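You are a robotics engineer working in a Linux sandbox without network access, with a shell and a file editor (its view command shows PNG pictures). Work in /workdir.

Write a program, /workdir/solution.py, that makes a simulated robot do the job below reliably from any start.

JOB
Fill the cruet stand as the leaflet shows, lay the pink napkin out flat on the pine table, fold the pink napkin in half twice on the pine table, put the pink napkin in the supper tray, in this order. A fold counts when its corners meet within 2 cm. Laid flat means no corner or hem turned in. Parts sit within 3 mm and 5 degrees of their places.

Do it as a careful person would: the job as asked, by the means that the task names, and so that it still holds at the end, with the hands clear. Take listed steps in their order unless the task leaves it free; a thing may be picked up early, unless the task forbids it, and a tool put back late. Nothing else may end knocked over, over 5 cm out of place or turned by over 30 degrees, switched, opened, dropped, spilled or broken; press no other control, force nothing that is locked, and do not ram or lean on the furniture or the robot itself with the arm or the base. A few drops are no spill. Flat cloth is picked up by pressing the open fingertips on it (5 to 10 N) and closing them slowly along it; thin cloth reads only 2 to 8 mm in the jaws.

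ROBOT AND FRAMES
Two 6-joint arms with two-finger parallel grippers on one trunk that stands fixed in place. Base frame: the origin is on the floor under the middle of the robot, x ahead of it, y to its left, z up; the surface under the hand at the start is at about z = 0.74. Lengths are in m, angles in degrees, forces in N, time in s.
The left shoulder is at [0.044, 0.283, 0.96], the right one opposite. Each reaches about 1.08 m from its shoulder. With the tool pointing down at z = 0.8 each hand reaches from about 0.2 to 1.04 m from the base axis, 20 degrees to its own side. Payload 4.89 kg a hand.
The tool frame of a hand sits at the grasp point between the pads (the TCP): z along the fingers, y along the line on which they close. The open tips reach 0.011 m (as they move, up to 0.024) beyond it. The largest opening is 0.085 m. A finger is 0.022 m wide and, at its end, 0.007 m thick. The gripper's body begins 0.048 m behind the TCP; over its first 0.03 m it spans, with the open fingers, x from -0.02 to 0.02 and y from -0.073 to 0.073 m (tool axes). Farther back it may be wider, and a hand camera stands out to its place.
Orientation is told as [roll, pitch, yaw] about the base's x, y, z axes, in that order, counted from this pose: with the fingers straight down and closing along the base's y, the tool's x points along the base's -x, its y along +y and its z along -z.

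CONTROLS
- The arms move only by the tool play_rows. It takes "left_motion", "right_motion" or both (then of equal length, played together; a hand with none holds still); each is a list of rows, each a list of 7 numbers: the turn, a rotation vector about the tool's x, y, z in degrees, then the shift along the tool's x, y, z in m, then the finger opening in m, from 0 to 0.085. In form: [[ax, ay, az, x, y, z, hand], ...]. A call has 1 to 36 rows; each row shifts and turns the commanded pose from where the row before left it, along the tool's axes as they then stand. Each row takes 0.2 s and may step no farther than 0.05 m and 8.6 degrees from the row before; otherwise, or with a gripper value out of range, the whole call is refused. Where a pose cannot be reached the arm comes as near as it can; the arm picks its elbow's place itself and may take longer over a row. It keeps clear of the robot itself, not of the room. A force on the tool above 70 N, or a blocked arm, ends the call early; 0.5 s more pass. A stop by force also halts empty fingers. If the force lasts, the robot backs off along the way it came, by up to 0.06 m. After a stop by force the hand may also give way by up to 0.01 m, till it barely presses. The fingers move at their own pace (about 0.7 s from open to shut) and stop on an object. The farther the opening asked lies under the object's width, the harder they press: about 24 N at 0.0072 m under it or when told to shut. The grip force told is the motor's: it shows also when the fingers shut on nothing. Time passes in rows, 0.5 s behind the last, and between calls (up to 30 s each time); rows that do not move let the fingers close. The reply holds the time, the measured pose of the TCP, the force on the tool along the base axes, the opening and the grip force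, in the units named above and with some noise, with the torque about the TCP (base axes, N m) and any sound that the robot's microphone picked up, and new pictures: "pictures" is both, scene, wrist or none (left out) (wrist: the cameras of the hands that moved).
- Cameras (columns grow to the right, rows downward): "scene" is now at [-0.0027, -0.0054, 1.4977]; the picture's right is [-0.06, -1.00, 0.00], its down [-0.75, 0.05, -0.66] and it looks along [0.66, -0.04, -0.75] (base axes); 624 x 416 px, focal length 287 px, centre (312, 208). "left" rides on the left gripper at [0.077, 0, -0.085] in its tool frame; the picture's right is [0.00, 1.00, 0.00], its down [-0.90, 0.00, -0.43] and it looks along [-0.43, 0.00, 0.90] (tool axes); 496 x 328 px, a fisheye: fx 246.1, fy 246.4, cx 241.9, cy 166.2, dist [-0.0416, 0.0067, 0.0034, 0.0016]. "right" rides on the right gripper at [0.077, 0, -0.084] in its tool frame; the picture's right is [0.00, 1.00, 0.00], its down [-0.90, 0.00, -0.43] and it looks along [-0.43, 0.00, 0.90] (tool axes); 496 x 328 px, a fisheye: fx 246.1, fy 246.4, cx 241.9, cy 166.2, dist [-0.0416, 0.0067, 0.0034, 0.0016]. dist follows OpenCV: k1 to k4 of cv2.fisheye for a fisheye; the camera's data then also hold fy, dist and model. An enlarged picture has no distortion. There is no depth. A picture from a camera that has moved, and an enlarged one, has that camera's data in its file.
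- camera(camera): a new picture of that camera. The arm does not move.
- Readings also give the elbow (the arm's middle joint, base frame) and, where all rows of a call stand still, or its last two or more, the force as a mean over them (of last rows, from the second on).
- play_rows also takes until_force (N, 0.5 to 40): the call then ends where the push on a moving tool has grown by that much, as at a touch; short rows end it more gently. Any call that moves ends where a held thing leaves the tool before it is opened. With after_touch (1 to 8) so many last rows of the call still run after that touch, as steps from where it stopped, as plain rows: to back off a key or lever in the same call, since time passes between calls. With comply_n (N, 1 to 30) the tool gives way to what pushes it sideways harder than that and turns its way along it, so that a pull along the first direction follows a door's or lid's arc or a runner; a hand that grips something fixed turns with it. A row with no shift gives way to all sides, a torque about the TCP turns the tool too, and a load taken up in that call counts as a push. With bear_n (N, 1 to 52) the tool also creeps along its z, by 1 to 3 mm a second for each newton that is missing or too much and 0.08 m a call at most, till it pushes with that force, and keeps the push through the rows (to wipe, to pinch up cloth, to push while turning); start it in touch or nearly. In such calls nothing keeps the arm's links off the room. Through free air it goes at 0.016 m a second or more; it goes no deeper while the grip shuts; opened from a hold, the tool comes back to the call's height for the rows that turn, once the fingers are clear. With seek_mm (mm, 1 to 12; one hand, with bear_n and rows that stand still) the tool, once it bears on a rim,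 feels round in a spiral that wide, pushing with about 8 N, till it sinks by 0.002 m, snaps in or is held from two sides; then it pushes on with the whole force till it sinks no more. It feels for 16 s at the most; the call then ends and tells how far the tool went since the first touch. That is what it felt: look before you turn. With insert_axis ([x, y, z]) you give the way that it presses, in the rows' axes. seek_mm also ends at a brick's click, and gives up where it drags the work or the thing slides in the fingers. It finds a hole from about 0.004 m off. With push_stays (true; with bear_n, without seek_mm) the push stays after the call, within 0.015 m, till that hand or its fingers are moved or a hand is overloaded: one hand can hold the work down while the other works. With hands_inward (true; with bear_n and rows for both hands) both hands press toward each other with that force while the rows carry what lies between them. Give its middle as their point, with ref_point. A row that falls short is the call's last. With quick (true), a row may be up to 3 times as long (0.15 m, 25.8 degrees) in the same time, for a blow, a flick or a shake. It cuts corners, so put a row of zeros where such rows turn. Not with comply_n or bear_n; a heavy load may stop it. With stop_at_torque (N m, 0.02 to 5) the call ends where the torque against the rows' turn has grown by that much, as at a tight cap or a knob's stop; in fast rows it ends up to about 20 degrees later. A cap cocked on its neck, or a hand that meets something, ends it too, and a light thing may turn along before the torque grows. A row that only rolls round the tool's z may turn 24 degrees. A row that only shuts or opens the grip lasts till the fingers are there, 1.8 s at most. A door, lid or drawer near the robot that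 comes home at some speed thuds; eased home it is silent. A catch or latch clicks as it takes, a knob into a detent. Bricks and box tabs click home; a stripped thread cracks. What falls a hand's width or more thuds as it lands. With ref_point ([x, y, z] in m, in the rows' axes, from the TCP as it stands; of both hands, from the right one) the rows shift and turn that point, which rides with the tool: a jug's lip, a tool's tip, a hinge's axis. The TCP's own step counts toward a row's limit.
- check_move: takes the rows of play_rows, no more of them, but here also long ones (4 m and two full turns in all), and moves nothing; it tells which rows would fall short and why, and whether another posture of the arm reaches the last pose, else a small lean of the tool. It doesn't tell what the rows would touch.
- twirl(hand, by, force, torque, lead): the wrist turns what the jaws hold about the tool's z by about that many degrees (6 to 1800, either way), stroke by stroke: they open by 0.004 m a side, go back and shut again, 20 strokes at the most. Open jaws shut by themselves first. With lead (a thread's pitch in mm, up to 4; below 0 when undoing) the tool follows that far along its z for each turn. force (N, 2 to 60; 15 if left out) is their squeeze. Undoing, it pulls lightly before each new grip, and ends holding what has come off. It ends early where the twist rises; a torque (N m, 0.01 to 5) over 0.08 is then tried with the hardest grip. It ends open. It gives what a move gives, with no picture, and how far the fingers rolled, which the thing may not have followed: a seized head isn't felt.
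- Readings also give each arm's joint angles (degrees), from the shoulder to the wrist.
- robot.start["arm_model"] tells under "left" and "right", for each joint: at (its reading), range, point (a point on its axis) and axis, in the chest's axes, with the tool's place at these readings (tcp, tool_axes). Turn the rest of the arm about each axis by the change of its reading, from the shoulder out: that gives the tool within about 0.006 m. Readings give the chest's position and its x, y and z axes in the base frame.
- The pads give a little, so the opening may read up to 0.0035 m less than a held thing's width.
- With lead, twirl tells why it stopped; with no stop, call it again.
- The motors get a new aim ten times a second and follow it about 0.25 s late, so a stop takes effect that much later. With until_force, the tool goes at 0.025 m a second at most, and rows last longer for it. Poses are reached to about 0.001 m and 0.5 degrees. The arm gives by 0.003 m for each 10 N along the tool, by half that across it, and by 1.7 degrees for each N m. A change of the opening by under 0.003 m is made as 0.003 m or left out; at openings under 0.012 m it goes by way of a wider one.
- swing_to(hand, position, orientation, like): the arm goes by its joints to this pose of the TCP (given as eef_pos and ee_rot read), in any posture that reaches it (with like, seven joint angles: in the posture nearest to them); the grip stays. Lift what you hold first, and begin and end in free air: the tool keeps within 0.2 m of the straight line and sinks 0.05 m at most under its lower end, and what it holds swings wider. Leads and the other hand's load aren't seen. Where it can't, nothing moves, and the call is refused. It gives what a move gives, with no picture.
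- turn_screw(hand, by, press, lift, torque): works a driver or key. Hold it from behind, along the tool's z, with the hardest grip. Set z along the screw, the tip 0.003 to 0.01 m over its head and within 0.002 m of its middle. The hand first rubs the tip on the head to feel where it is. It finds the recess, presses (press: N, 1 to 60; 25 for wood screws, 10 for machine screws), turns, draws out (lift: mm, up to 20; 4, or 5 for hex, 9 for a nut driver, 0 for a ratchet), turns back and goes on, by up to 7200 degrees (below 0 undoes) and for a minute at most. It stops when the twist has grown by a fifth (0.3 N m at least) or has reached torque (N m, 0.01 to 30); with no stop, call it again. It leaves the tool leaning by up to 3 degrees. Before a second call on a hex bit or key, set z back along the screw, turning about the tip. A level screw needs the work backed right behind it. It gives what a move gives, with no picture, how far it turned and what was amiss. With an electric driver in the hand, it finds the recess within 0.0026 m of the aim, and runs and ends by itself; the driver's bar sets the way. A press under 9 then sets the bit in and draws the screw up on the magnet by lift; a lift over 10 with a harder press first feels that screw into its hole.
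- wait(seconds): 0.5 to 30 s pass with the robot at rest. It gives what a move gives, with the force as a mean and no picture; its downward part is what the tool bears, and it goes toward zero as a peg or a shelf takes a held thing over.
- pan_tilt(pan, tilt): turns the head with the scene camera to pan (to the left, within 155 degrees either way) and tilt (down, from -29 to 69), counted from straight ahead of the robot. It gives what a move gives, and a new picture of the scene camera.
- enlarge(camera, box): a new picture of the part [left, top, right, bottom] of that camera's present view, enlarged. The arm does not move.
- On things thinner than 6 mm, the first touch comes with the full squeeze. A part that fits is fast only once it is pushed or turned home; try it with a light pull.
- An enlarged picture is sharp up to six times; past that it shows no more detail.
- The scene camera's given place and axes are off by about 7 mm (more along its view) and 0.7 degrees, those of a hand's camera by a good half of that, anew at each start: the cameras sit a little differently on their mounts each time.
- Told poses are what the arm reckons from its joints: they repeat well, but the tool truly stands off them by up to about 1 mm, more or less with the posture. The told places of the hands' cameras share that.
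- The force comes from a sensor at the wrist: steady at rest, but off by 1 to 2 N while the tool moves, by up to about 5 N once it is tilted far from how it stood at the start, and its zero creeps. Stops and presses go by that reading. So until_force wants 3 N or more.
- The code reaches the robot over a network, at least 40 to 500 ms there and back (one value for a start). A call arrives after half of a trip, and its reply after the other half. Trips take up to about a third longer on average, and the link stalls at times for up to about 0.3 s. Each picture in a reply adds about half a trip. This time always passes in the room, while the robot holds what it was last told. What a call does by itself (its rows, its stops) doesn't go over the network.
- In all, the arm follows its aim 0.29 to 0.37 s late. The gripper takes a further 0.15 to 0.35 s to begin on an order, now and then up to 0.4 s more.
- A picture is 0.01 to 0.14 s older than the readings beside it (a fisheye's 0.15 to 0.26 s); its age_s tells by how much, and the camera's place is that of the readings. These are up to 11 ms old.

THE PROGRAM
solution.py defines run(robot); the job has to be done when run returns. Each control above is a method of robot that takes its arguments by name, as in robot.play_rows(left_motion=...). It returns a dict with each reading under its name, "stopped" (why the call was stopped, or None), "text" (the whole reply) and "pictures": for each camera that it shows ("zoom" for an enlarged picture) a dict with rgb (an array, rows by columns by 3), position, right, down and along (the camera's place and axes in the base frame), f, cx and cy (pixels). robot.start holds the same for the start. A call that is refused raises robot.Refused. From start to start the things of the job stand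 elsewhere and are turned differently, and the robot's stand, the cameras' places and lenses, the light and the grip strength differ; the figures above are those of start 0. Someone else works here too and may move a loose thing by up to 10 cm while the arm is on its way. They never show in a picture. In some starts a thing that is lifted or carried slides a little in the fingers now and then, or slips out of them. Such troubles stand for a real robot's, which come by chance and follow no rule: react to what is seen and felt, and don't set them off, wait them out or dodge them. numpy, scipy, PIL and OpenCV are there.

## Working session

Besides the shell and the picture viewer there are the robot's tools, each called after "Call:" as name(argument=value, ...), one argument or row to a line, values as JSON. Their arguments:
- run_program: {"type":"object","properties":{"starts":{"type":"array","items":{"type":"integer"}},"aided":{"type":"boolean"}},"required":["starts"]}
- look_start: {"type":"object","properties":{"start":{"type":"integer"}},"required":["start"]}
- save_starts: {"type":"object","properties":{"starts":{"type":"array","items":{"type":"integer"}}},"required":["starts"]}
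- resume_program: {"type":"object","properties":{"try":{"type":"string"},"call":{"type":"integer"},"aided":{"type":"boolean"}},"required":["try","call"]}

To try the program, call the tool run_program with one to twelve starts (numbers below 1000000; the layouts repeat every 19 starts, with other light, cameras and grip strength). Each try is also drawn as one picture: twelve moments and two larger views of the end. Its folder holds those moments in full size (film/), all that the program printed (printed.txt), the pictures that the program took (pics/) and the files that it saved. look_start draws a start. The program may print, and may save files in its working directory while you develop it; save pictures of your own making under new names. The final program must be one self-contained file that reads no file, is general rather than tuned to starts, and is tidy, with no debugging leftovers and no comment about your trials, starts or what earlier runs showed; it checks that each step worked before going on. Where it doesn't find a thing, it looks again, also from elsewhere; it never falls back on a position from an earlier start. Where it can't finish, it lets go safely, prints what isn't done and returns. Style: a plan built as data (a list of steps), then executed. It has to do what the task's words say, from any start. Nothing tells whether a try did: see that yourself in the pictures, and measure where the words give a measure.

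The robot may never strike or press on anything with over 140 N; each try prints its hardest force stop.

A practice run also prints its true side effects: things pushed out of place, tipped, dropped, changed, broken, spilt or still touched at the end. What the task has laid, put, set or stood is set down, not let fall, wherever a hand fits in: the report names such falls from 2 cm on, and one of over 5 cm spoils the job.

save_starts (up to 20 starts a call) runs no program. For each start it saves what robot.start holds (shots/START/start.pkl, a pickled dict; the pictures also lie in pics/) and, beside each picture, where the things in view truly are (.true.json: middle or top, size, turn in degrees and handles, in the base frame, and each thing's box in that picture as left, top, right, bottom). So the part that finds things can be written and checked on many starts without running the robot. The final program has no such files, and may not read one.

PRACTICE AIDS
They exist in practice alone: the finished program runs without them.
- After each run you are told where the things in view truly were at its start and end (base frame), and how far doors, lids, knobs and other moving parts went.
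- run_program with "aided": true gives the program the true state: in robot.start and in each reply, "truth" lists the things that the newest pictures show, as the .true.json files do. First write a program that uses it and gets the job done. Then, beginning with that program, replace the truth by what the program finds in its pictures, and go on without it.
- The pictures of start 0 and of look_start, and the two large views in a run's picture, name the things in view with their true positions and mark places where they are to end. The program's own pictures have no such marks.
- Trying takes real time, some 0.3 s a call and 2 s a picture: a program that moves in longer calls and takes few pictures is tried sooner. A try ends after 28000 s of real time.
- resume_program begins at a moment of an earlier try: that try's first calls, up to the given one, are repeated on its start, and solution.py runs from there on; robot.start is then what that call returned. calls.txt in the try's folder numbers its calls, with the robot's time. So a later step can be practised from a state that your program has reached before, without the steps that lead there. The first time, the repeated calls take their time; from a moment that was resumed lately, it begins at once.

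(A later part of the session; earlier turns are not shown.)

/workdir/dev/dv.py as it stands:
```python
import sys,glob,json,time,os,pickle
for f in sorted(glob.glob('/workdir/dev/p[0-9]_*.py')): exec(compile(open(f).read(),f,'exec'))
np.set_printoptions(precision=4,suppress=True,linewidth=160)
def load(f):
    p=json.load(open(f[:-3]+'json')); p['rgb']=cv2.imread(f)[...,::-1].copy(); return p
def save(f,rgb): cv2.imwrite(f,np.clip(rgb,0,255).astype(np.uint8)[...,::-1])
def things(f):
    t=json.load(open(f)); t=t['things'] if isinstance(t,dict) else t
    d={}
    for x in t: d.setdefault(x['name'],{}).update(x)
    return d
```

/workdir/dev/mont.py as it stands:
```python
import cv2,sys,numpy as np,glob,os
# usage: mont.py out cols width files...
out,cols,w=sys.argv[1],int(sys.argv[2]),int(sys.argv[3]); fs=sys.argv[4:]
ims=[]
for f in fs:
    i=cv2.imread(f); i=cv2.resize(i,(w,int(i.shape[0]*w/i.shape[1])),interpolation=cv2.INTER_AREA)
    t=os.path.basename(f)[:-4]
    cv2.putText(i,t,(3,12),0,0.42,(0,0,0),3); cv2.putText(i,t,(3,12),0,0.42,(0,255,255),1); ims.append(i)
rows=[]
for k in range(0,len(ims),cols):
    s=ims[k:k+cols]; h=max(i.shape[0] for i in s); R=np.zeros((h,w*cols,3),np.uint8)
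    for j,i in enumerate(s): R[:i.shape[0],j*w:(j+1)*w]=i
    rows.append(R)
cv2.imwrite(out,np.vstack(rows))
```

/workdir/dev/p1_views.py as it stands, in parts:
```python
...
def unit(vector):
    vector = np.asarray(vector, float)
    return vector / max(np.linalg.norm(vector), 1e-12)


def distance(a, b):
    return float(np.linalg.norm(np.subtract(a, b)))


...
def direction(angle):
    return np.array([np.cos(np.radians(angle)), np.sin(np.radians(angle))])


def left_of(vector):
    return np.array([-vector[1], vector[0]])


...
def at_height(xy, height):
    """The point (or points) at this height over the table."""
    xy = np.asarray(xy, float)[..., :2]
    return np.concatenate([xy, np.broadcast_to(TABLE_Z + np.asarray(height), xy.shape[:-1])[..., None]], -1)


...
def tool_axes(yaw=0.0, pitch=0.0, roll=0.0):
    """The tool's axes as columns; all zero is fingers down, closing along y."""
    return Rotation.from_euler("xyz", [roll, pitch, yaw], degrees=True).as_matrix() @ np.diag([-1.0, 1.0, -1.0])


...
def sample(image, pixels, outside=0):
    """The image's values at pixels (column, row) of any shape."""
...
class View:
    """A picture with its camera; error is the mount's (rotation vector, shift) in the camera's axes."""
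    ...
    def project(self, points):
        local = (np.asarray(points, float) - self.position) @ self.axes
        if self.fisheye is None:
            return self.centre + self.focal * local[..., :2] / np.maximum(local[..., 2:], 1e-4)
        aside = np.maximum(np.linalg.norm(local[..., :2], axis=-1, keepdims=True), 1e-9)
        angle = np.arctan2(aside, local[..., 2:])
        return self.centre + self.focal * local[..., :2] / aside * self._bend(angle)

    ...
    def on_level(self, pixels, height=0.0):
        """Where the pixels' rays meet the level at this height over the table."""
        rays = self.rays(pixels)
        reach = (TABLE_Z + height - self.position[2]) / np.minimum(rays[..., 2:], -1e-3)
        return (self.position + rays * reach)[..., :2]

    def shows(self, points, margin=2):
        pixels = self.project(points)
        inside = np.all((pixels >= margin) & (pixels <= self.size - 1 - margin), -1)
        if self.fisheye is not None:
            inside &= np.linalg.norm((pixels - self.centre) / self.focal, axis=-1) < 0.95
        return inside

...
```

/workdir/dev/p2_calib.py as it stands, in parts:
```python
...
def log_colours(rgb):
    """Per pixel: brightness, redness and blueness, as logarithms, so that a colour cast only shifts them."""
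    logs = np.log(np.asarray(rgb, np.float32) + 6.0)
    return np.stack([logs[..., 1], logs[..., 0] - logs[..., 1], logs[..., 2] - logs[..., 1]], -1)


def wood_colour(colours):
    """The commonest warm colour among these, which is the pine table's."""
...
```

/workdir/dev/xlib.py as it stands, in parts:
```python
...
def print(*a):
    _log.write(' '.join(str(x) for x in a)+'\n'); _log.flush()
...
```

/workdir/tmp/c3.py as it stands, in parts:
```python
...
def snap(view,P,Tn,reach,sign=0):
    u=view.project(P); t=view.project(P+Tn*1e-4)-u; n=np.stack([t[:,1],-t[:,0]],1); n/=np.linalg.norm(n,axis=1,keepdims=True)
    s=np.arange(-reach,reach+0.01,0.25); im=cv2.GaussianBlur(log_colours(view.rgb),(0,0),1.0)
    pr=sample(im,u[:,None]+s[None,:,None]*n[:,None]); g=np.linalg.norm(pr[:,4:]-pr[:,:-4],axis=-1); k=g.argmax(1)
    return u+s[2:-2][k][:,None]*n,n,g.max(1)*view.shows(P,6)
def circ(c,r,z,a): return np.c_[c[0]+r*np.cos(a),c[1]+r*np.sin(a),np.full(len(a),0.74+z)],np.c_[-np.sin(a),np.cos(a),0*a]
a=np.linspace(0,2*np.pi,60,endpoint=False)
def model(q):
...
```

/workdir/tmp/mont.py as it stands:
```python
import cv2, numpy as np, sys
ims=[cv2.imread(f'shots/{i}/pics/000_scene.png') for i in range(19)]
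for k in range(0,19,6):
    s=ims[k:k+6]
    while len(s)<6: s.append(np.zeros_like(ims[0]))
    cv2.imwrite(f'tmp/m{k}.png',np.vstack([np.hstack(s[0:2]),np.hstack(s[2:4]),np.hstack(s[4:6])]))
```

View /workdir/tmp/a.png

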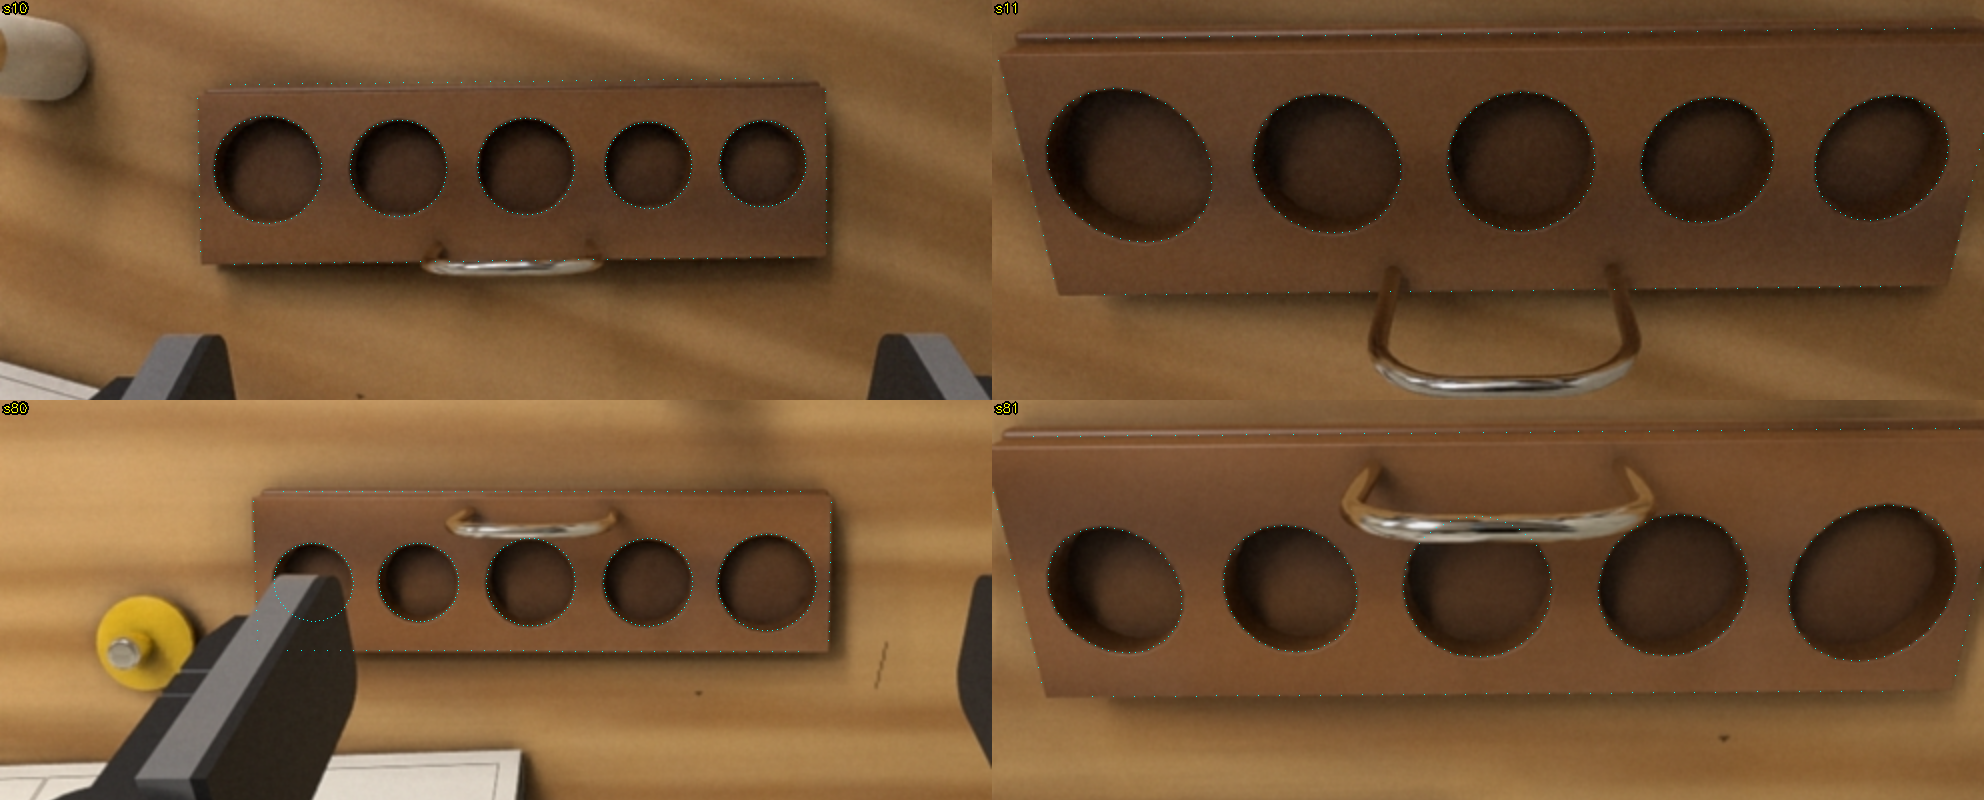

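```bash
cd /workdir; cat > tmp/c4.py <<'E'
exec(open('dev/dv.py').read())
names=('salt pot','pepper pot','vinegar bottle','oil bottle','mustard pot','mustard lid')
rows=[]
for s in (10,6):
    d=f'runs/006_start{s}'; T=things(d+'/truth.json'); e=pickle.load(open(d+'/err.pkl','rb')); Z=sorted(glob.glob(d+'/pics/*zoom.png'))
    v=View(load(Z[0]),e['scene']); row=[]
    for n in names:
        c=np.array(T[n]['centre'][:2]); r=unit(left_of(c-v.position[:2]))
        # vertical plane through axis, facing the camera
        uu,zz=np.meshgrid(np.arange(-0.03,0.03,0.0002),np.arange(0.115,-0.03,-0.0002))
        P=np.concatenate([c+uu[...,None]*r,0.74+zz[...,None]],-1); im=sample(v.rgb,v.project(P))
        for z in np.arange(0,0.11,0.01): im[int((0.115-z)/0.0002),::4]=(0,255,255)
        for u in np.arange(-0.02,0.021,0.01): im[::4,int(round((u+0.03)/0.0002))]=(0,255,255)
        row.append(im)
    rows.append(np.hstack(row))
save('tmp/a.png',rows[0])
E
python3 tmp/c4.py
```

```text
(no output)
```

View /workdir/tmp/a.png

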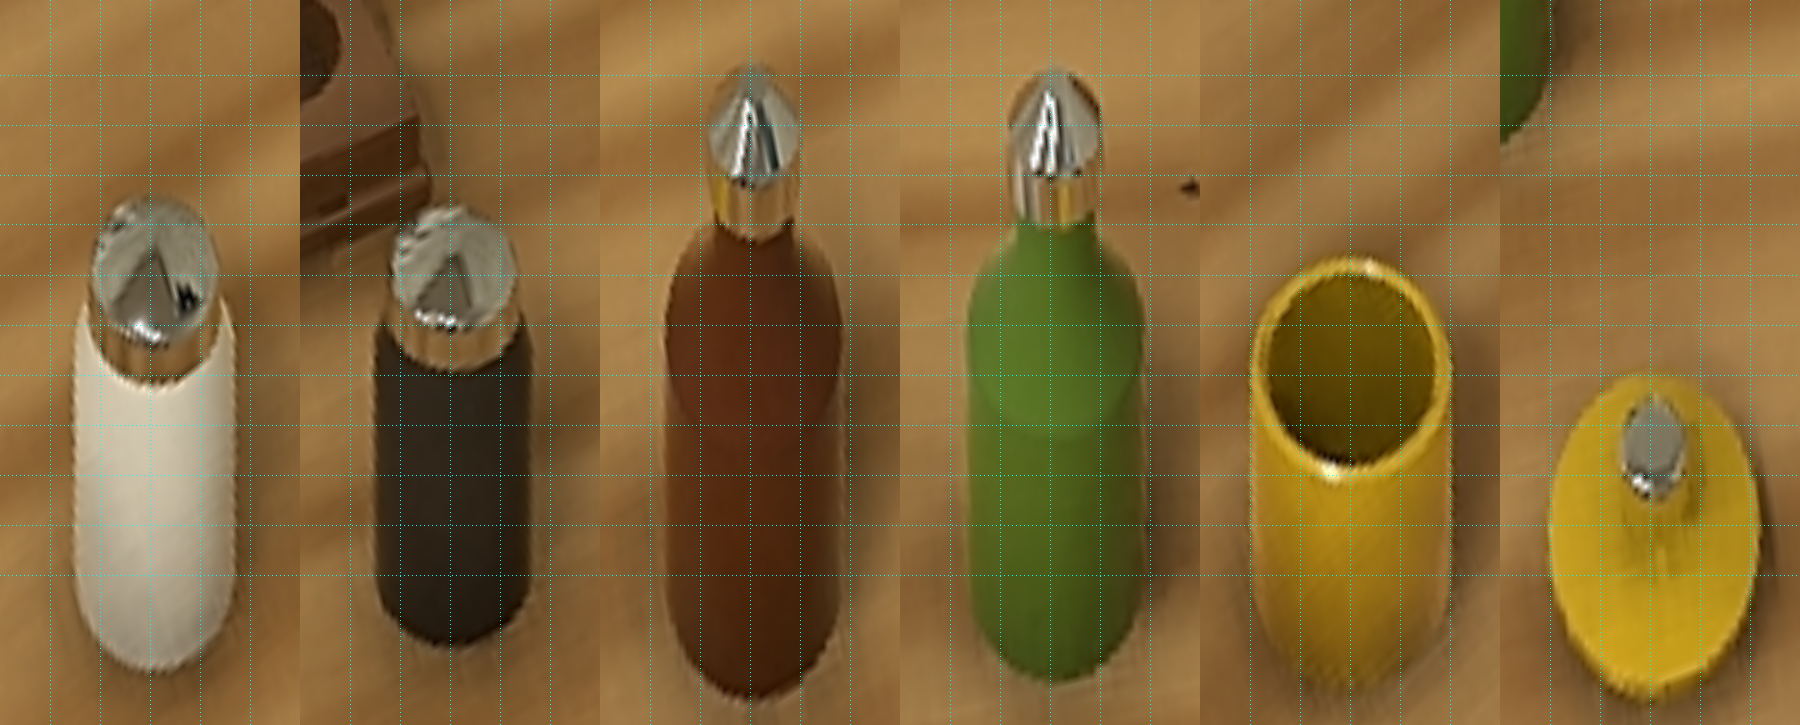

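```bash
cd /workdir; cat > tmp/c5.py <<'E'
exec(open('dev/dv.py').read())
exec(open('tmp/c3.py').read().split('a=np.linspace')[0].split('\n',1)[1])
G={'shaker':(('salt pot','pepper pot'),[(.016,0,80),(.0135,.054,70),(.0135,.063,180)]),
'bottle':(('vinegar bottle','oil bottle'),[(.018,0,75),(.018,.050,130),(.009,.078,60),(.009,.088,180),(.003,.098,180)]),
'pot':(('mustard pot',),[(.02,0,70),(.02,.042,180),(.017,.042,180)]),
'lid':(('mustard lid',),[(.021,.007,180),(.0065,.024,180)])}
names=('salt pot','pepper pot','vinegar bottle','oil bottle','mustard pot','mustard lid')
ims=[]
for g,(ns,cs) in G.items():
    D=[]
    for s in (1,6,7,8,10,16):
        d=f'runs/006_start{s}'; T=things(d+'/truth.json'); e=pickle.load(open(d+'/err.pkl','rb')); Z=sorted(glob.glob(d+'/pics/*zoom.png'))
        for n in ns: D.append((View(load(Z[4+names.index(n)]),e['left']),np.array(T[n]['centre'][:2])))
    K=len(cs); q=np.r_[np.array(cs)[:,:2].ravel(),np.zeros(2*len(D))]
    def model(q,i):
        c=D[i][1]+q[2*K+2*i:2*K+2*i+2]; L=[circ(c,q[2*k],q[2*k+1],np.pi+np.radians(np.linspace(-cs[k][2],cs[k][2],40))) for k in range(K)]
        return np.vstack([l[0] for l in L]),np.vstack([l[1] for l in L])
    for reach in (12,8,5,3,3):
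        obs=[snap(v,*model(q,i),reach) for i,(v,c) in enumerate(D)]
        f=lambda q:np.concatenate([((v.project(model(q,i)[0])-o[0])*o[1]).sum(1)*np.clip(o[2]/0.15,0,1) for i,((v,c),o) in enumerate(zip(D,obs))]+[q[2*K:]*500, [100*q[2*K::2].mean()*500]])
        q=least_squares(f,q,loss='cauchy',f_scale=1).x
    print(g,np.round(q[:2*K].reshape(-1,2)*1e3,1).tolist()); print(np.round(q[2*K:].reshape(-1,2).T*1e3,1))
    for i in (0,len(D)-1):
        v=D[i][0]; im=v.rgb.copy()
        for u in v.project(model(q,i)[0]): cv2.circle(im,tuple(np.round(u).astype(int)),1,(0,255,255),-1)
        ims.append(im[60:490,80:420])
save('tmp/a.png',np.vstack([np.hstack(ims[:4]),np.hstack(ims[4:])]))
E
python3 tmp/c5.py
```

```text
shaker [[16.1, 1.0], [13.5, 53.6], [12.4, 61.0]]
[[-0.3 -0.7  1.   0.4 -0.3 -1.   0.1 -0.6 -0.1  0.   1.   0.5]
 [ 1.2  0.7  0.3  0.7  0.   0.1  0.5  0.4  0.3  0.   0.7  1.5]]
bottle [[18.1, 1.4], [17.9, 48.7], [9.5, 79.8], [9.2, 90.3], [3.0, 98.1]]
[[-0.4 -0.3  1.1  0.4 -1.4 -1.2  0.1 -0.2  0.1  0.3  0.8  0.6]
 [ 1.3  1.6  0.7  0.9  0.8  0.  -0.2  0.6  0.5  0.7  1.   1. ]]
pot [[20.1, 1.0], [20.1, 41.1], [16.9, 41.3]]
[[-0.3  1.1 -1.1  0.5  0.  -0.3]
 [ 1.2  1.4  0.5  0.5 -0.1  1.1]]
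lid [[21.2, 8.2], [6.9, 23.7]]
[[-0.6  0.1 -0.9 -0.1  0.6  0.9]
 [ 0.7  1.4 -0.2 -0.6  0.6  1.4]]
```

View /workdir/tmp/a.png

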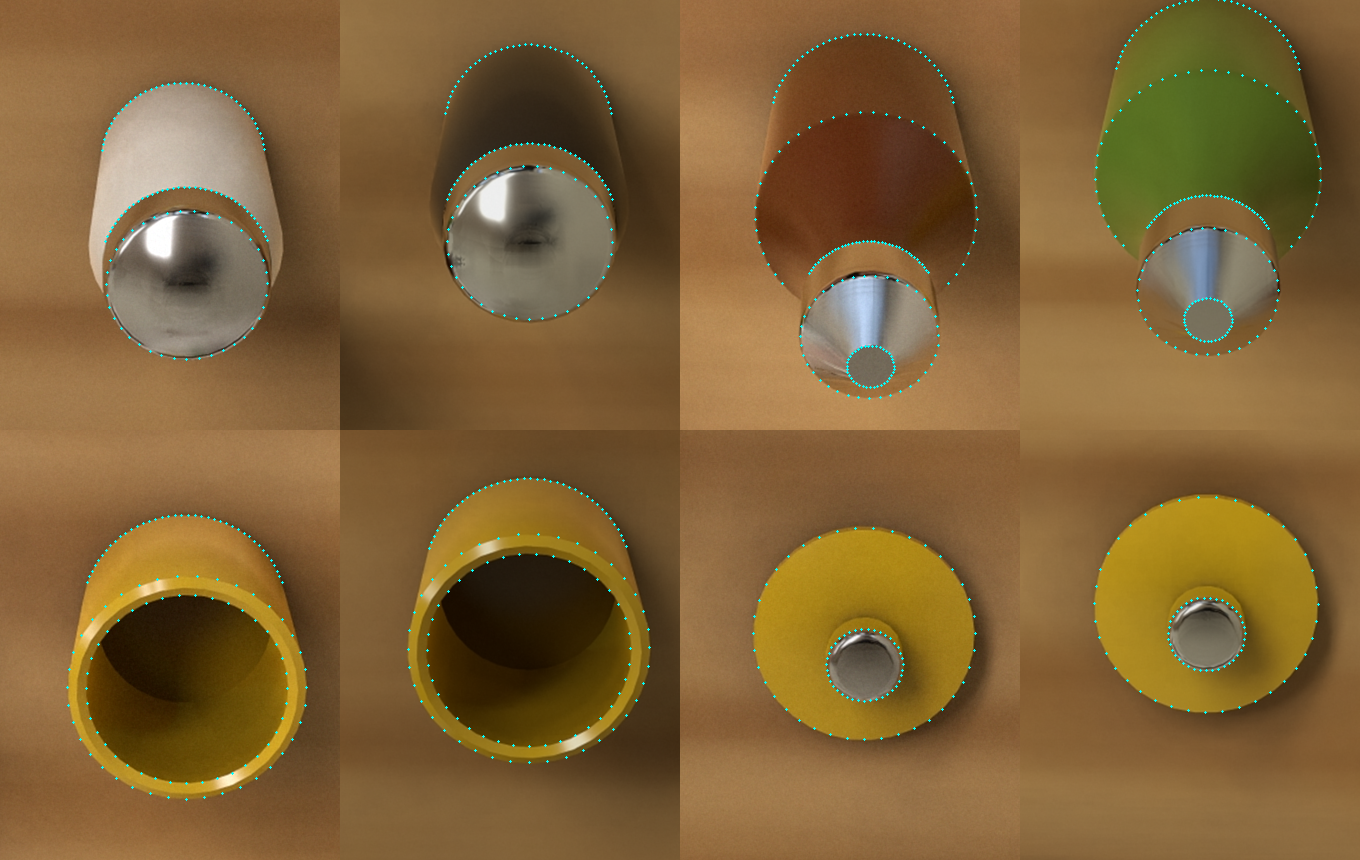

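```bash
cd /workdir; python3 dev/mont.py tmp/a.png 3 520 $(for s in 1 6 7 8 10 16; do ls runs/006_start$s/pics/*scene.png | tail -1; done) runs/006_start6/film/05*.png runs/006_start6/film/11*.png; for s in 1 6 7; do grep '^\[' runs/006_start$s/log.txt | sed -n 5p | cut -c1-200; done; python3 - <<'E'
import pickle
for i in range(19):
    s=pickle.load(open(f'shots/{i}/start.pkl','rb')); print(i,s['left_eef_pos'],s['right_eef_pos'],s['head pan, tilt'],s['pictures']['scene']['f'],s['pictures']['scene']['position'],s['pictures']['left']['f'],s['left_ee_rot'],s['chest position'])
E
```

```text
[25s sim 15.3]  L [0.4, 0.55, 1.1001] [-0.3, 0.0, 0.0] F[0.1, -0.2, 0.6] w0.0851 g0.2 R [0.3986, -0.4997, 1.0995] [0.0, -0.6, -0.1] F[0.0, 0.2, -0.4] w0.0851 g0.1 
[26s sim 15.3]  L [0.4006, 0.5496, 1.1002] [0.0, -0.4, -0.1] F[-0.2, 1.2, -1.2] w0.0851 g0.1 R [0.4002, -0.4996, 1.0993] [0.1, -0.3, 0.0] F[0.0, 0.3, 0.6] w0.0851 g0.1 
[27s sim 16.3]  L [0.3992, 0.5498, 1.098] [-0.3, -0.2, -0.1] F[0.7, -0.1, -0.1] w0.0852 g0.0 R [0.3997, -0.4984, 1.1003] [-0.3, -0.1, -0.4] F[-0.2, -0.6, -0.3] w0.0852 g0.0 
0 [0.5107, 0.2302, 1.0819] [0.6351, -0.225, 1.0178] [-3.7, 48.8] 286.7 [-0.0027 -0.0054  1.4977] 246.1 [-0.1, 0.1, -0.1] [-0.0003, -0.0001, 0.9602]
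1 [0.599, 0.3675, 1.0601] [0.5285, -0.1876, 0.9965] [-0.8, 47.5] 324.2 [ 8.0000e-04 -1.2000e-03  1.4973e+00] 246.1 [0.0, 0.0, 0.0] [-0.0002, 0.0001, 0.9598]
2 [0.4654, 0.3823, 1.0021] [0.5571, -0.0596, 1.0551] [6.3, 51.5] 258.1 [-0.0059  0.009   1.4937] 246.1 [0.0, 0.0, 0.0] [-0.0, 0.0, 0.96]
3 [0.6481, 0.4771, 1.0396] [0.5538, -0.0877, 1.0404] [2.0, 48.0] 306.2 [-0.0019  0.0029  1.4987] 246.1 [0.0, 0.0, 0.0] [-0.0, 0.0001, 0.9601]
4 [0.4986, 0.3648, 1.0939] [0.5941, -0.1229, 1.0818] [1.5, 49.7] 309.4 [-0.0034  0.0022  1.4964] 246.1 [-0.1, 0.0, 0.1] [0.0, 0.0, 0.9598]
5 [0.6386, 0.3589, 1.0739] [0.6004, -0.2717, 1.0411] [-5.4, 51.8] 265.6 [-0.006  -0.0075  1.4933] 246.1 [0.0, 0.0, 0.0] [0.0, 0.0002, 0.9601]
6 [0.6161, 0.4969, 1.0686] [0.5568, -0.0645, 1.0032] [4.9, 50.1] 324.1 [-0.0041  0.0069  1.4957] 246.1 [0.0, 0.0, 0.0] [-0.0001, -0.0001, 0.9601]
7 [0.5077, 0.2368, 1.0888] [0.6187, -0.2616, 1.0713] [-2.6, 46.2] 250.8 [-1.0000e-04 -3.9000e-03  1.5013e+00] 246.1 [0.0, 0.1, 0.0] [0.0, 0.0001, 0.9598]
8 [0.641, 0.2587, 1.0397] [0.5176, -0.2175, 1.0051] [-5.3, 48.9] 300.4 [-0.0029 -0.0077  1.4975] 246.1 [0.0, 0.0, -0.1] [-0.0001, 0.0001, 0.96]
9 [0.6117, 0.4012, 1.0876] [0.5493, -0.1114, 1.0563] [-0.8, 46.9] 305.3 [-7.0000e-04 -1.2000e-03  1.5004e+00] 246.1 [0.0, 0.0, 0.0] [0.0001, 0.0001, 0.9599]
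10 [0.6889, 0.2728, 1.0032] [0.5911, -0.1967, 1.0778] [-4.9, 49.8] 305.6 [-0.0038 -0.0071  1.4962] 246.1 [0.0, 0.0, 0.0] [0.0001, -0.0001, 0.9599]
11 [0.6247, 0.4479, 1.0786] [0.5585, -0.0481, 1.0683] [0.6, 47.7] 260.5 [-1.5000e-03  9.0000e-04  1.4992e+00] 246.1 [0.0, 0.0, -0.1] [-0.0, 0.0002, 0.96]
12 [0.6606, 0.4197, 1.01] [0.5549, -0.0796, 1.0485] [4.3, 45.9] 246.8 [0.     0.0064 1.5018] 246.1 [0.0, 0.0, 0.0] [0.0001, 0.0001, 0.9601]
13 [0.6187, 0.337, 1.0858] [0.6264, -0.1877, 0.9946] [-3.5, 49.0] 251.8 [-0.0029 -0.0051  1.4972] 246.1 [0.0, 0.0, 0.0] [-0.0, -0.0001, 0.9601]
14 [0.7107, 0.3767, 1.0314] [0.6243, -0.1465, 1.0514] [2.0, 48.9] 302.0 [-0.0027  0.0029  1.4975] 246.1 [0.0, 0.0, 0.0] [0.0002, -0.0001, 0.9601]
15 [0.5523, 0.2833, 1.026] [0.6323, -0.2487, 1.0794] [-4.1, 45.7] 244.3 [ 2.0000e-04 -6.2000e-03  1.5022e+00] 246.1 [0.0, -0.1, -0.1] [-0.0001, 0.0001, 0.9601]
16 [0.6483, 0.2307, 1.0658] [0.7023, -0.3125, 1.0113] [-4.9, 49.8] 300.2 [-0.0039 -0.007   1.4962] 246.1 [0.0, 0.0, 0.1] [0.0, 0.0, 0.96]
17 [0.621, 0.4172, 1.0034] [0.6405, -0.1926, 1.0279] [1.8, 49.5] 291.2 [-0.0032  0.0026  1.4967] 246.1 [0.0, 0.0, 0.0] [-0.0, 0.0, 0.9602]
18 [0.5885, 0.3782, 1.0578] [0.5573, -0.0578, 1.0864] [2.6, 47.2] 299.8 [-1.0e-03  3.8e-03  1.5e+00] 246.1 [0.0, 0.0, 0.0] [0.0002, -0.0, 0.9601]
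```

View /workdir/tmp/a.png

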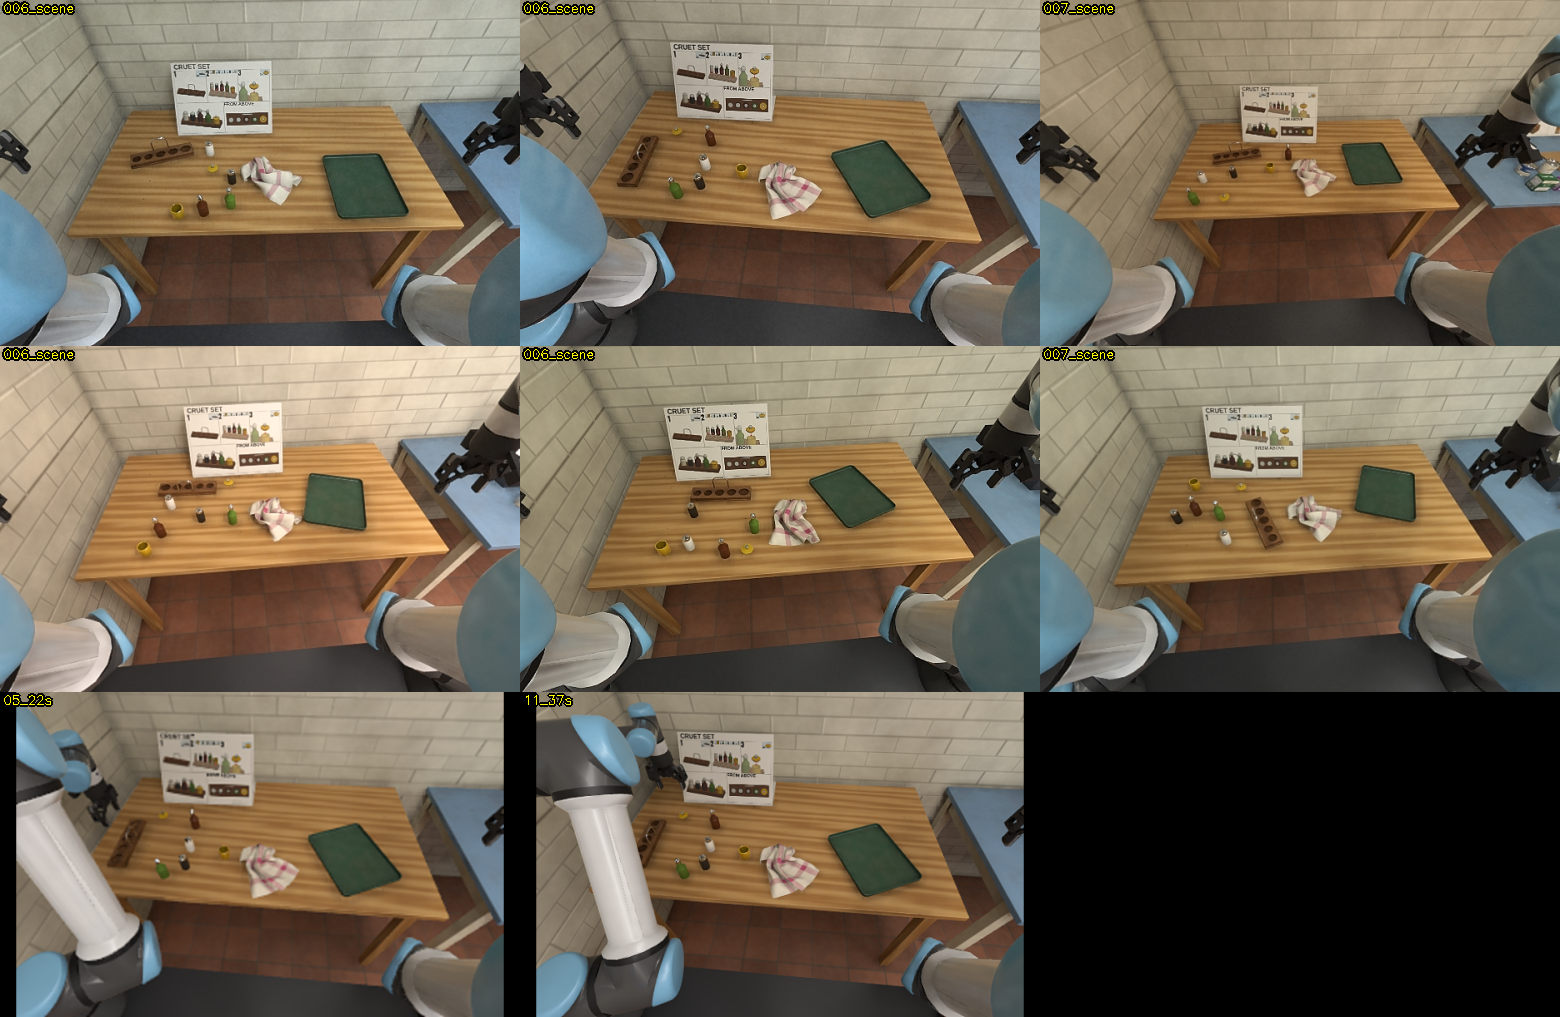

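```bash
cd /workdir; cat > dev/p3_robot.py <<'E'


# ---------------------------------------------------------------- the robot

class Trouble(Exception):
    """A step did not go as meant; the caller looks again and tries anew."""


Pose = namedtuple("Pose", "position axes opening", defaults=(None, None, None))

ROW_TIME, ROWS_PER_CALL, ROW_SHIFT, ROW_TURN = 0.2, 36, 0.048, 8.3
WIDE_OPEN = 0.085
CAMERA_IN_TOOL = np.array([0.077, 0.0, -0.085])
ARM_LENGTH, WRIST_LENGTH, WRIST_AHEAD, WRIST_ASIDE = 0.817, 0.242, 0.1, 0.133


def fingertip(opening):
    """How far the fingertips reach beyond the TCP."""
    return float(np.interp(opening, [0.0, 0.02, 0.04, 0.06, 0.085], [0.0245, 0.024, 0.022, 0.0185, 0.011]))


def reach_to_spare(hand, position, axes=None):
    """How much farther out the arm could bring this pose; below zero it is out of reach."""
    fingers = np.array([0.0, 0.0, -1.0]) if axes is None else axes[:, 2]
    wrist = np.asarray(position) - (WRIST_LENGTH - 0.1) * fingers - [0.06, 0.42 * SIDE[hand], 0.96]
    out = np.sqrt(max(wrist[:2] @ wrist[:2] - WRIST_ASIDE ** 2, 0.0))
    lean = np.arcsin(np.clip(fingers[:2] @ unit(wrist[:2]), -1, 1))
    out -= WRIST_AHEAD * np.cos(lean) + 0.1 * np.sin(lean)
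    up = wrist[2] + 0.1 * np.cos(lean) - WRIST_AHEAD * np.sin(lean)
    return ARM_LENGTH - float(np.hypot(out, up))


class Rig:
    """The arms and cameras, with poses in the base frame and pictures that know their mount errors."""

    def __init__(self, robot):
        self.robot = robot
        self.reading = robot.start
        self.errors = {camera: np.zeros(6) for camera in HANDS + ("scene",)}
        self.aim = {hand: self.pose(hand) for hand in HANDS}
        self.lens = dict(robot.start["pictures"])

    def pose(self, hand):
        roll, pitch, yaw = self.reading[f"{hand}_ee_rot"]
        return Pose(np.array(self.reading[f"{hand}_eef_pos"], float), tool_axes(yaw, pitch, roll),
                    min(self.width(hand), WIDE_OPEN))

    def width(self, hand):
        return float(self.reading[f"{hand}_gripper_width"])

    def squeeze(self, hand):
        return float(self.reading[f"{hand}_grip_force"])

    def force(self, hand):
        return np.array(self.reading.get(f"{hand}_mean force") or self.reading[f"{hand}_contact_force"], float)

    def move(self, paths, speed=0.24, rest=0, **options):
        """Lead each hand through its list of poses (a field left None stays), all hands in step.

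        rest adds so many still rows. Returns why the move was stopped, or None.
        """
        aims = {hand: self.aim[hand] for hand in paths}
        steps = []
        for targets in zip(*paths.values()):
            ends = {hand: Pose(*(old if new is None else new for old, new in zip(aims[hand], target)))
                    for hand, target in zip(paths, targets)}
            turns = {hand: Rotation.from_matrix(aims[hand].axes.T @ ends[hand].axes).as_rotvec() for hand in paths}
            count = int(np.ceil(max(
                max(distance(aims[hand].position, ends[hand].position) / min(speed * ROW_TIME, ROW_SHIFT),
                    np.degrees(np.linalg.norm(turns[hand])) / ROW_TURN, 1) for hand in paths) - 1e-6))
            for part in np.arange(1, count + 1) / count:
                steps.append({hand: Pose(aims[hand].position + part * (ends[hand].position - aims[hand].position),
                                         aims[hand].axes @ Rotation.from_rotvec(part * turns[hand]).as_matrix(),
                                         ends[hand].opening) for hand in paths})
            aims = ends
        steps += [aims] * rest
        for first in range(0, len(steps), ROWS_PER_CALL):
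            stopped = self._play(steps[first:first + ROWS_PER_CALL], options)
            if stopped:
                return stopped
        return None

    def _play(self, steps, options):
        motions = {}
        for hand in steps[0]:
            rows = motions[f"{hand}_motion"] = []
            for step in steps:
                before, after = self.aim[hand], step[hand]
                turn = Rotation.from_matrix(before.axes.T @ after.axes).as_rotvec(degrees=True)
                shift = before.axes.T @ (after.position - before.position)
                rows.append([round(float(value), 6) for value in (*turn, *shift, after.opening)])
                self.aim[hand] = after
        self.reading = self.robot.play_rows(**motions, **options)
        stopped = self.reading["stopped"]
        for hand in steps[0]:
            short = distance(self.pose(hand).position, self.aim[hand].position) > 0.012
            if short and not stopped and "bear_n" not in options:
                stopped = f"the {hand} hand fell short"
        for hand in steps[0]:
            if stopped or "bear_n" in options:
                self.aim[hand] = self.pose(hand)._replace(opening=self.aim[hand].opening)
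        return stopped

    def go(self, paths, **options):
        """A move that has to reach its end."""
        stopped = self.move(paths, **options)
        if stopped:
            raise Trouble(stopped)

    def settle(self, hands, rest=1):
        """Take out what is left between the aimed and the measured poses of hands in free air."""
        goals = {hand: self.aim[hand] for hand in hands}
        for hand in hands:
            self.aim[hand] = self.pose(hand)._replace(opening=goals[hand].opening)
        self.go({hand: [goal] for hand, goal in goals.items()}, rest=rest)

    def grip(self, openings, **options):
        return self.move({hand: [Pose(opening=opening)] for hand, opening in openings.items()}, **options)

    def wait(self, seconds):
        self.reading = self.robot.wait(seconds=seconds)

    def picture(self, camera):
        self.lens[camera] = self.robot.camera(camera=camera)["pictures"][camera]
        return View(self.lens[camera], self.errors[camera])

    def camera_now(self, camera):
        """The camera as it stands now, for aiming; its picture is an old one."""
        lens = dict(self.lens[camera])
        if camera in HANDS:
            start = self.robot.start
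            roll, pitch, yaw = start[f"{camera}_ee_rot"]
            pose, lens = self.pose(camera), dict(start["pictures"][camera])
            turn = pose.axes @ tool_axes(yaw, pitch, roll).T
            lens["position"] = pose.position + turn @ np.subtract(lens["position"], start[f"{camera}_eef_pos"])
            lens.update({key: turn @ np.asarray(lens[key]) for key in ("right", "down", "along")})
        return View(lens, self.errors[camera])

    def close_up(self, camera, points):
        """An enlarged picture that holds these points."""
        view = self.camera_now(camera)
        pixels = view.project(np.reshape(points, (-1, 3)))
        low = np.clip(np.floor(pixels.min(0)) - 2, 0, view.size - 24)
        high = np.clip(np.ceil(pixels.max(0)) + 2, low + 24, view.size)
        reply = self.robot.enlarge(camera=camera, box=[int(value) for value in (*low, *high)])
        return View(reply["pictures"]["zoom"], self.errors[camera])


def box_around(centre, reach, height=0.0):
    """The corners of an upright box on the table."""
    corners = np.asarray(centre)[:2] + np.array([[1, 1], [1, -1], [-1, -1], [-1, 1]]) * reach
    return np.vstack([at_height(corners, 0.0), at_height(corners, height)])
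E
cat > tmp/c6.py <<'E'
exec(open('dev/dv.py').read())
from collections import defaultdict
S=defaultdict(list)
H={'salt pot':.02,'pepper pot':.02,'vinegar bottle':.025,'oil bottle':.025,'mustard pot':.005,'mustard lid':.008}
def add(k,v,P,w):
    if v.shows(P).all(): S[k].append(np.median(sample(log_colours(v.rgb),v.project(P)).reshape(-1,3),0)-w)
for s in (1,6,7,8,10,16):
    d=f'runs/006_start{s}'; T=things(d+'/truth.json'); e=pickle.load(open(d+'/err.pkl','rb')); Z=sorted(glob.glob(d+'/pics/*zoom.png'))
    for tag,v in [('S',View(load(z),e['scene'])) for z in Z[:2]]+[('W',View(load(z),e['left'])) for z in sorted(glob.glob(d+'/pics/*left.png'))[1:3]]:
        w=wood_colour(log_colours(v.rgb)); S[tag+' wood'].append(w)
        for n,h in H.items():
            c=np.array(T[n]['centre'][:2]); add(tag+' '+n,v,at_height(c+np.array([[0,.008],[0,-.008],[0,0]])*(2 if 'lid' in n else 1),h),w)
        st=T['cruet stand']; ex=direction(st['yaw']); c=np.array(st['centre'][:2])
        add(tag+' stand',v,at_height(c+np.outer([-.075,.07,-.08,.075],ex)+0.022*left_of(ex),.02),w)
        add(tag+' hole',v,at_height(c+np.outer([-.098,.096,.045],ex),.02),w)
        add(tag+' tray',v,at_height(np.array(T['supper tray']['top'][:2])+np.array([[0,.008],[0.05,-.008],[0,0]]),.004),w)
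        C=np.array(T['pink napkin']['own_corners'])[3,:2]; m=np.array(T['pink napkin']['centre'][:2])
        add(tag+' napkin',v,at_height(C+np.outer([.025,.03,.035],unit(m-C)),.004),w)
for k in sorted(S): a=np.array(S[k]); print(k.ljust(18),len(a),'med',np.round(np.median(a,0),2),'min',np.round(a.min(0),2),'max',np.round(a.max(0),2))
p=pickle.load(open('shots/7/start.pkl','rb'))['pictures']['scene']; v=View(p); print(v.on_level([[165,305],[185,240]],-0.74))
E
python3 tmp/c6.py
```

```text
S hole             7 med [-1.08  0.14  0.01] min [-1.23  0.1  -0.12] max [-0.88  0.16  0.05]
S mustard lid      8 med [ 0.13 -0.05 -0.79] min [ 0.   -0.06 -0.95] max [ 0.21 -0.03 -0.73]
S mustard pot      7 med [ 0.05  0.01 -1.06] min [-0.12 -0.01 -1.18] max [ 0.11  0.03 -0.93]
S napkin           7 med [ 0.48 -0.21  0.37] min [ 0.29 -0.23  0.34] max [ 0.61 -0.17  0.38]
S oil bottle       9 med [-0.18 -0.46 -0.56] min [-0.25 -0.49 -0.59] max [-0.04 -0.43 -0.46]
S pepper pot       7 med [-1.03 -0.07  0.19] min [-1.17 -0.08  0.18] max [-0.99 -0.04  0.22]
S salt pot         6 med [ 0.48 -0.22  0.39] min [ 0.46 -0.23  0.39] max [ 0.54 -0.21  0.41]
S stand            7 med [-0.44  0.09  0.05] min [-0.56  0.06  0.03] max [-0.38  0.11  0.08]
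S tray             6 med [-0.46 -0.52  0.22] min [-0.49 -0.54  0.22] max [-0.46 -0.48  0.24]
S vinegar bottle   7 med [-1.    0.34 -0.22] min [-1.14  0.26 -0.27] max [-0.81  0.37 -0.03]
S wood             12 med [ 4.84  0.27 -0.51] min [ 4.69  0.23 -0.57] max [ 5.04  0.32 -0.44]
W hole             11 med [-0.97  0.12  0.02] min [-1.2   0.09 -0.  ] max [-0.86  0.13  0.09]
W mustard lid      11 med [ 0.1  -0.04 -0.64] min [-1.05 -0.21 -0.92] max [0.14 0.   0.4 ]
W mustard pot      11 med [-0.94  0.08 -0.74] min [-1.69 -0.21 -1.01] max [-0.01  0.21  0.42]
W napkin           6 med [ 0.26 -0.18  0.35] min [-0.25 -0.22  0.17] max [ 0.55 -0.07  0.37]
W oil bottle       9 med [-0.43 -0.36 -0.59] min [-0.66 -0.43 -0.62] max [-0.3  -0.3  -0.44]
W pepper pot       11 med [-0.56 -0.02  0.1 ] min [-1.32 -0.21  0.01] max [0.25 0.06 0.37]
W salt pot         12 med [ 0.06 -0.18  0.34] min [-0.17 -0.2   0.1 ] max [ 0.38 -0.05  0.38]
W stand            11 med [-0.48  0.1   0.05] min [-0.78 -0.06  0.03] max [-0.3   0.11  0.27]
W vinegar bottle   10 med [-1.04  0.31 -0.17] min [-1.28 -0.09 -0.26] max [-0.26  0.36  0.25]
W wood             12 med [ 4.92  0.26 -0.48] min [ 4.79  0.25 -0.54] max [ 5.07  0.31 -0.46]
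[[0.6616 0.8516]
 [1.1467 0.8774]]
```

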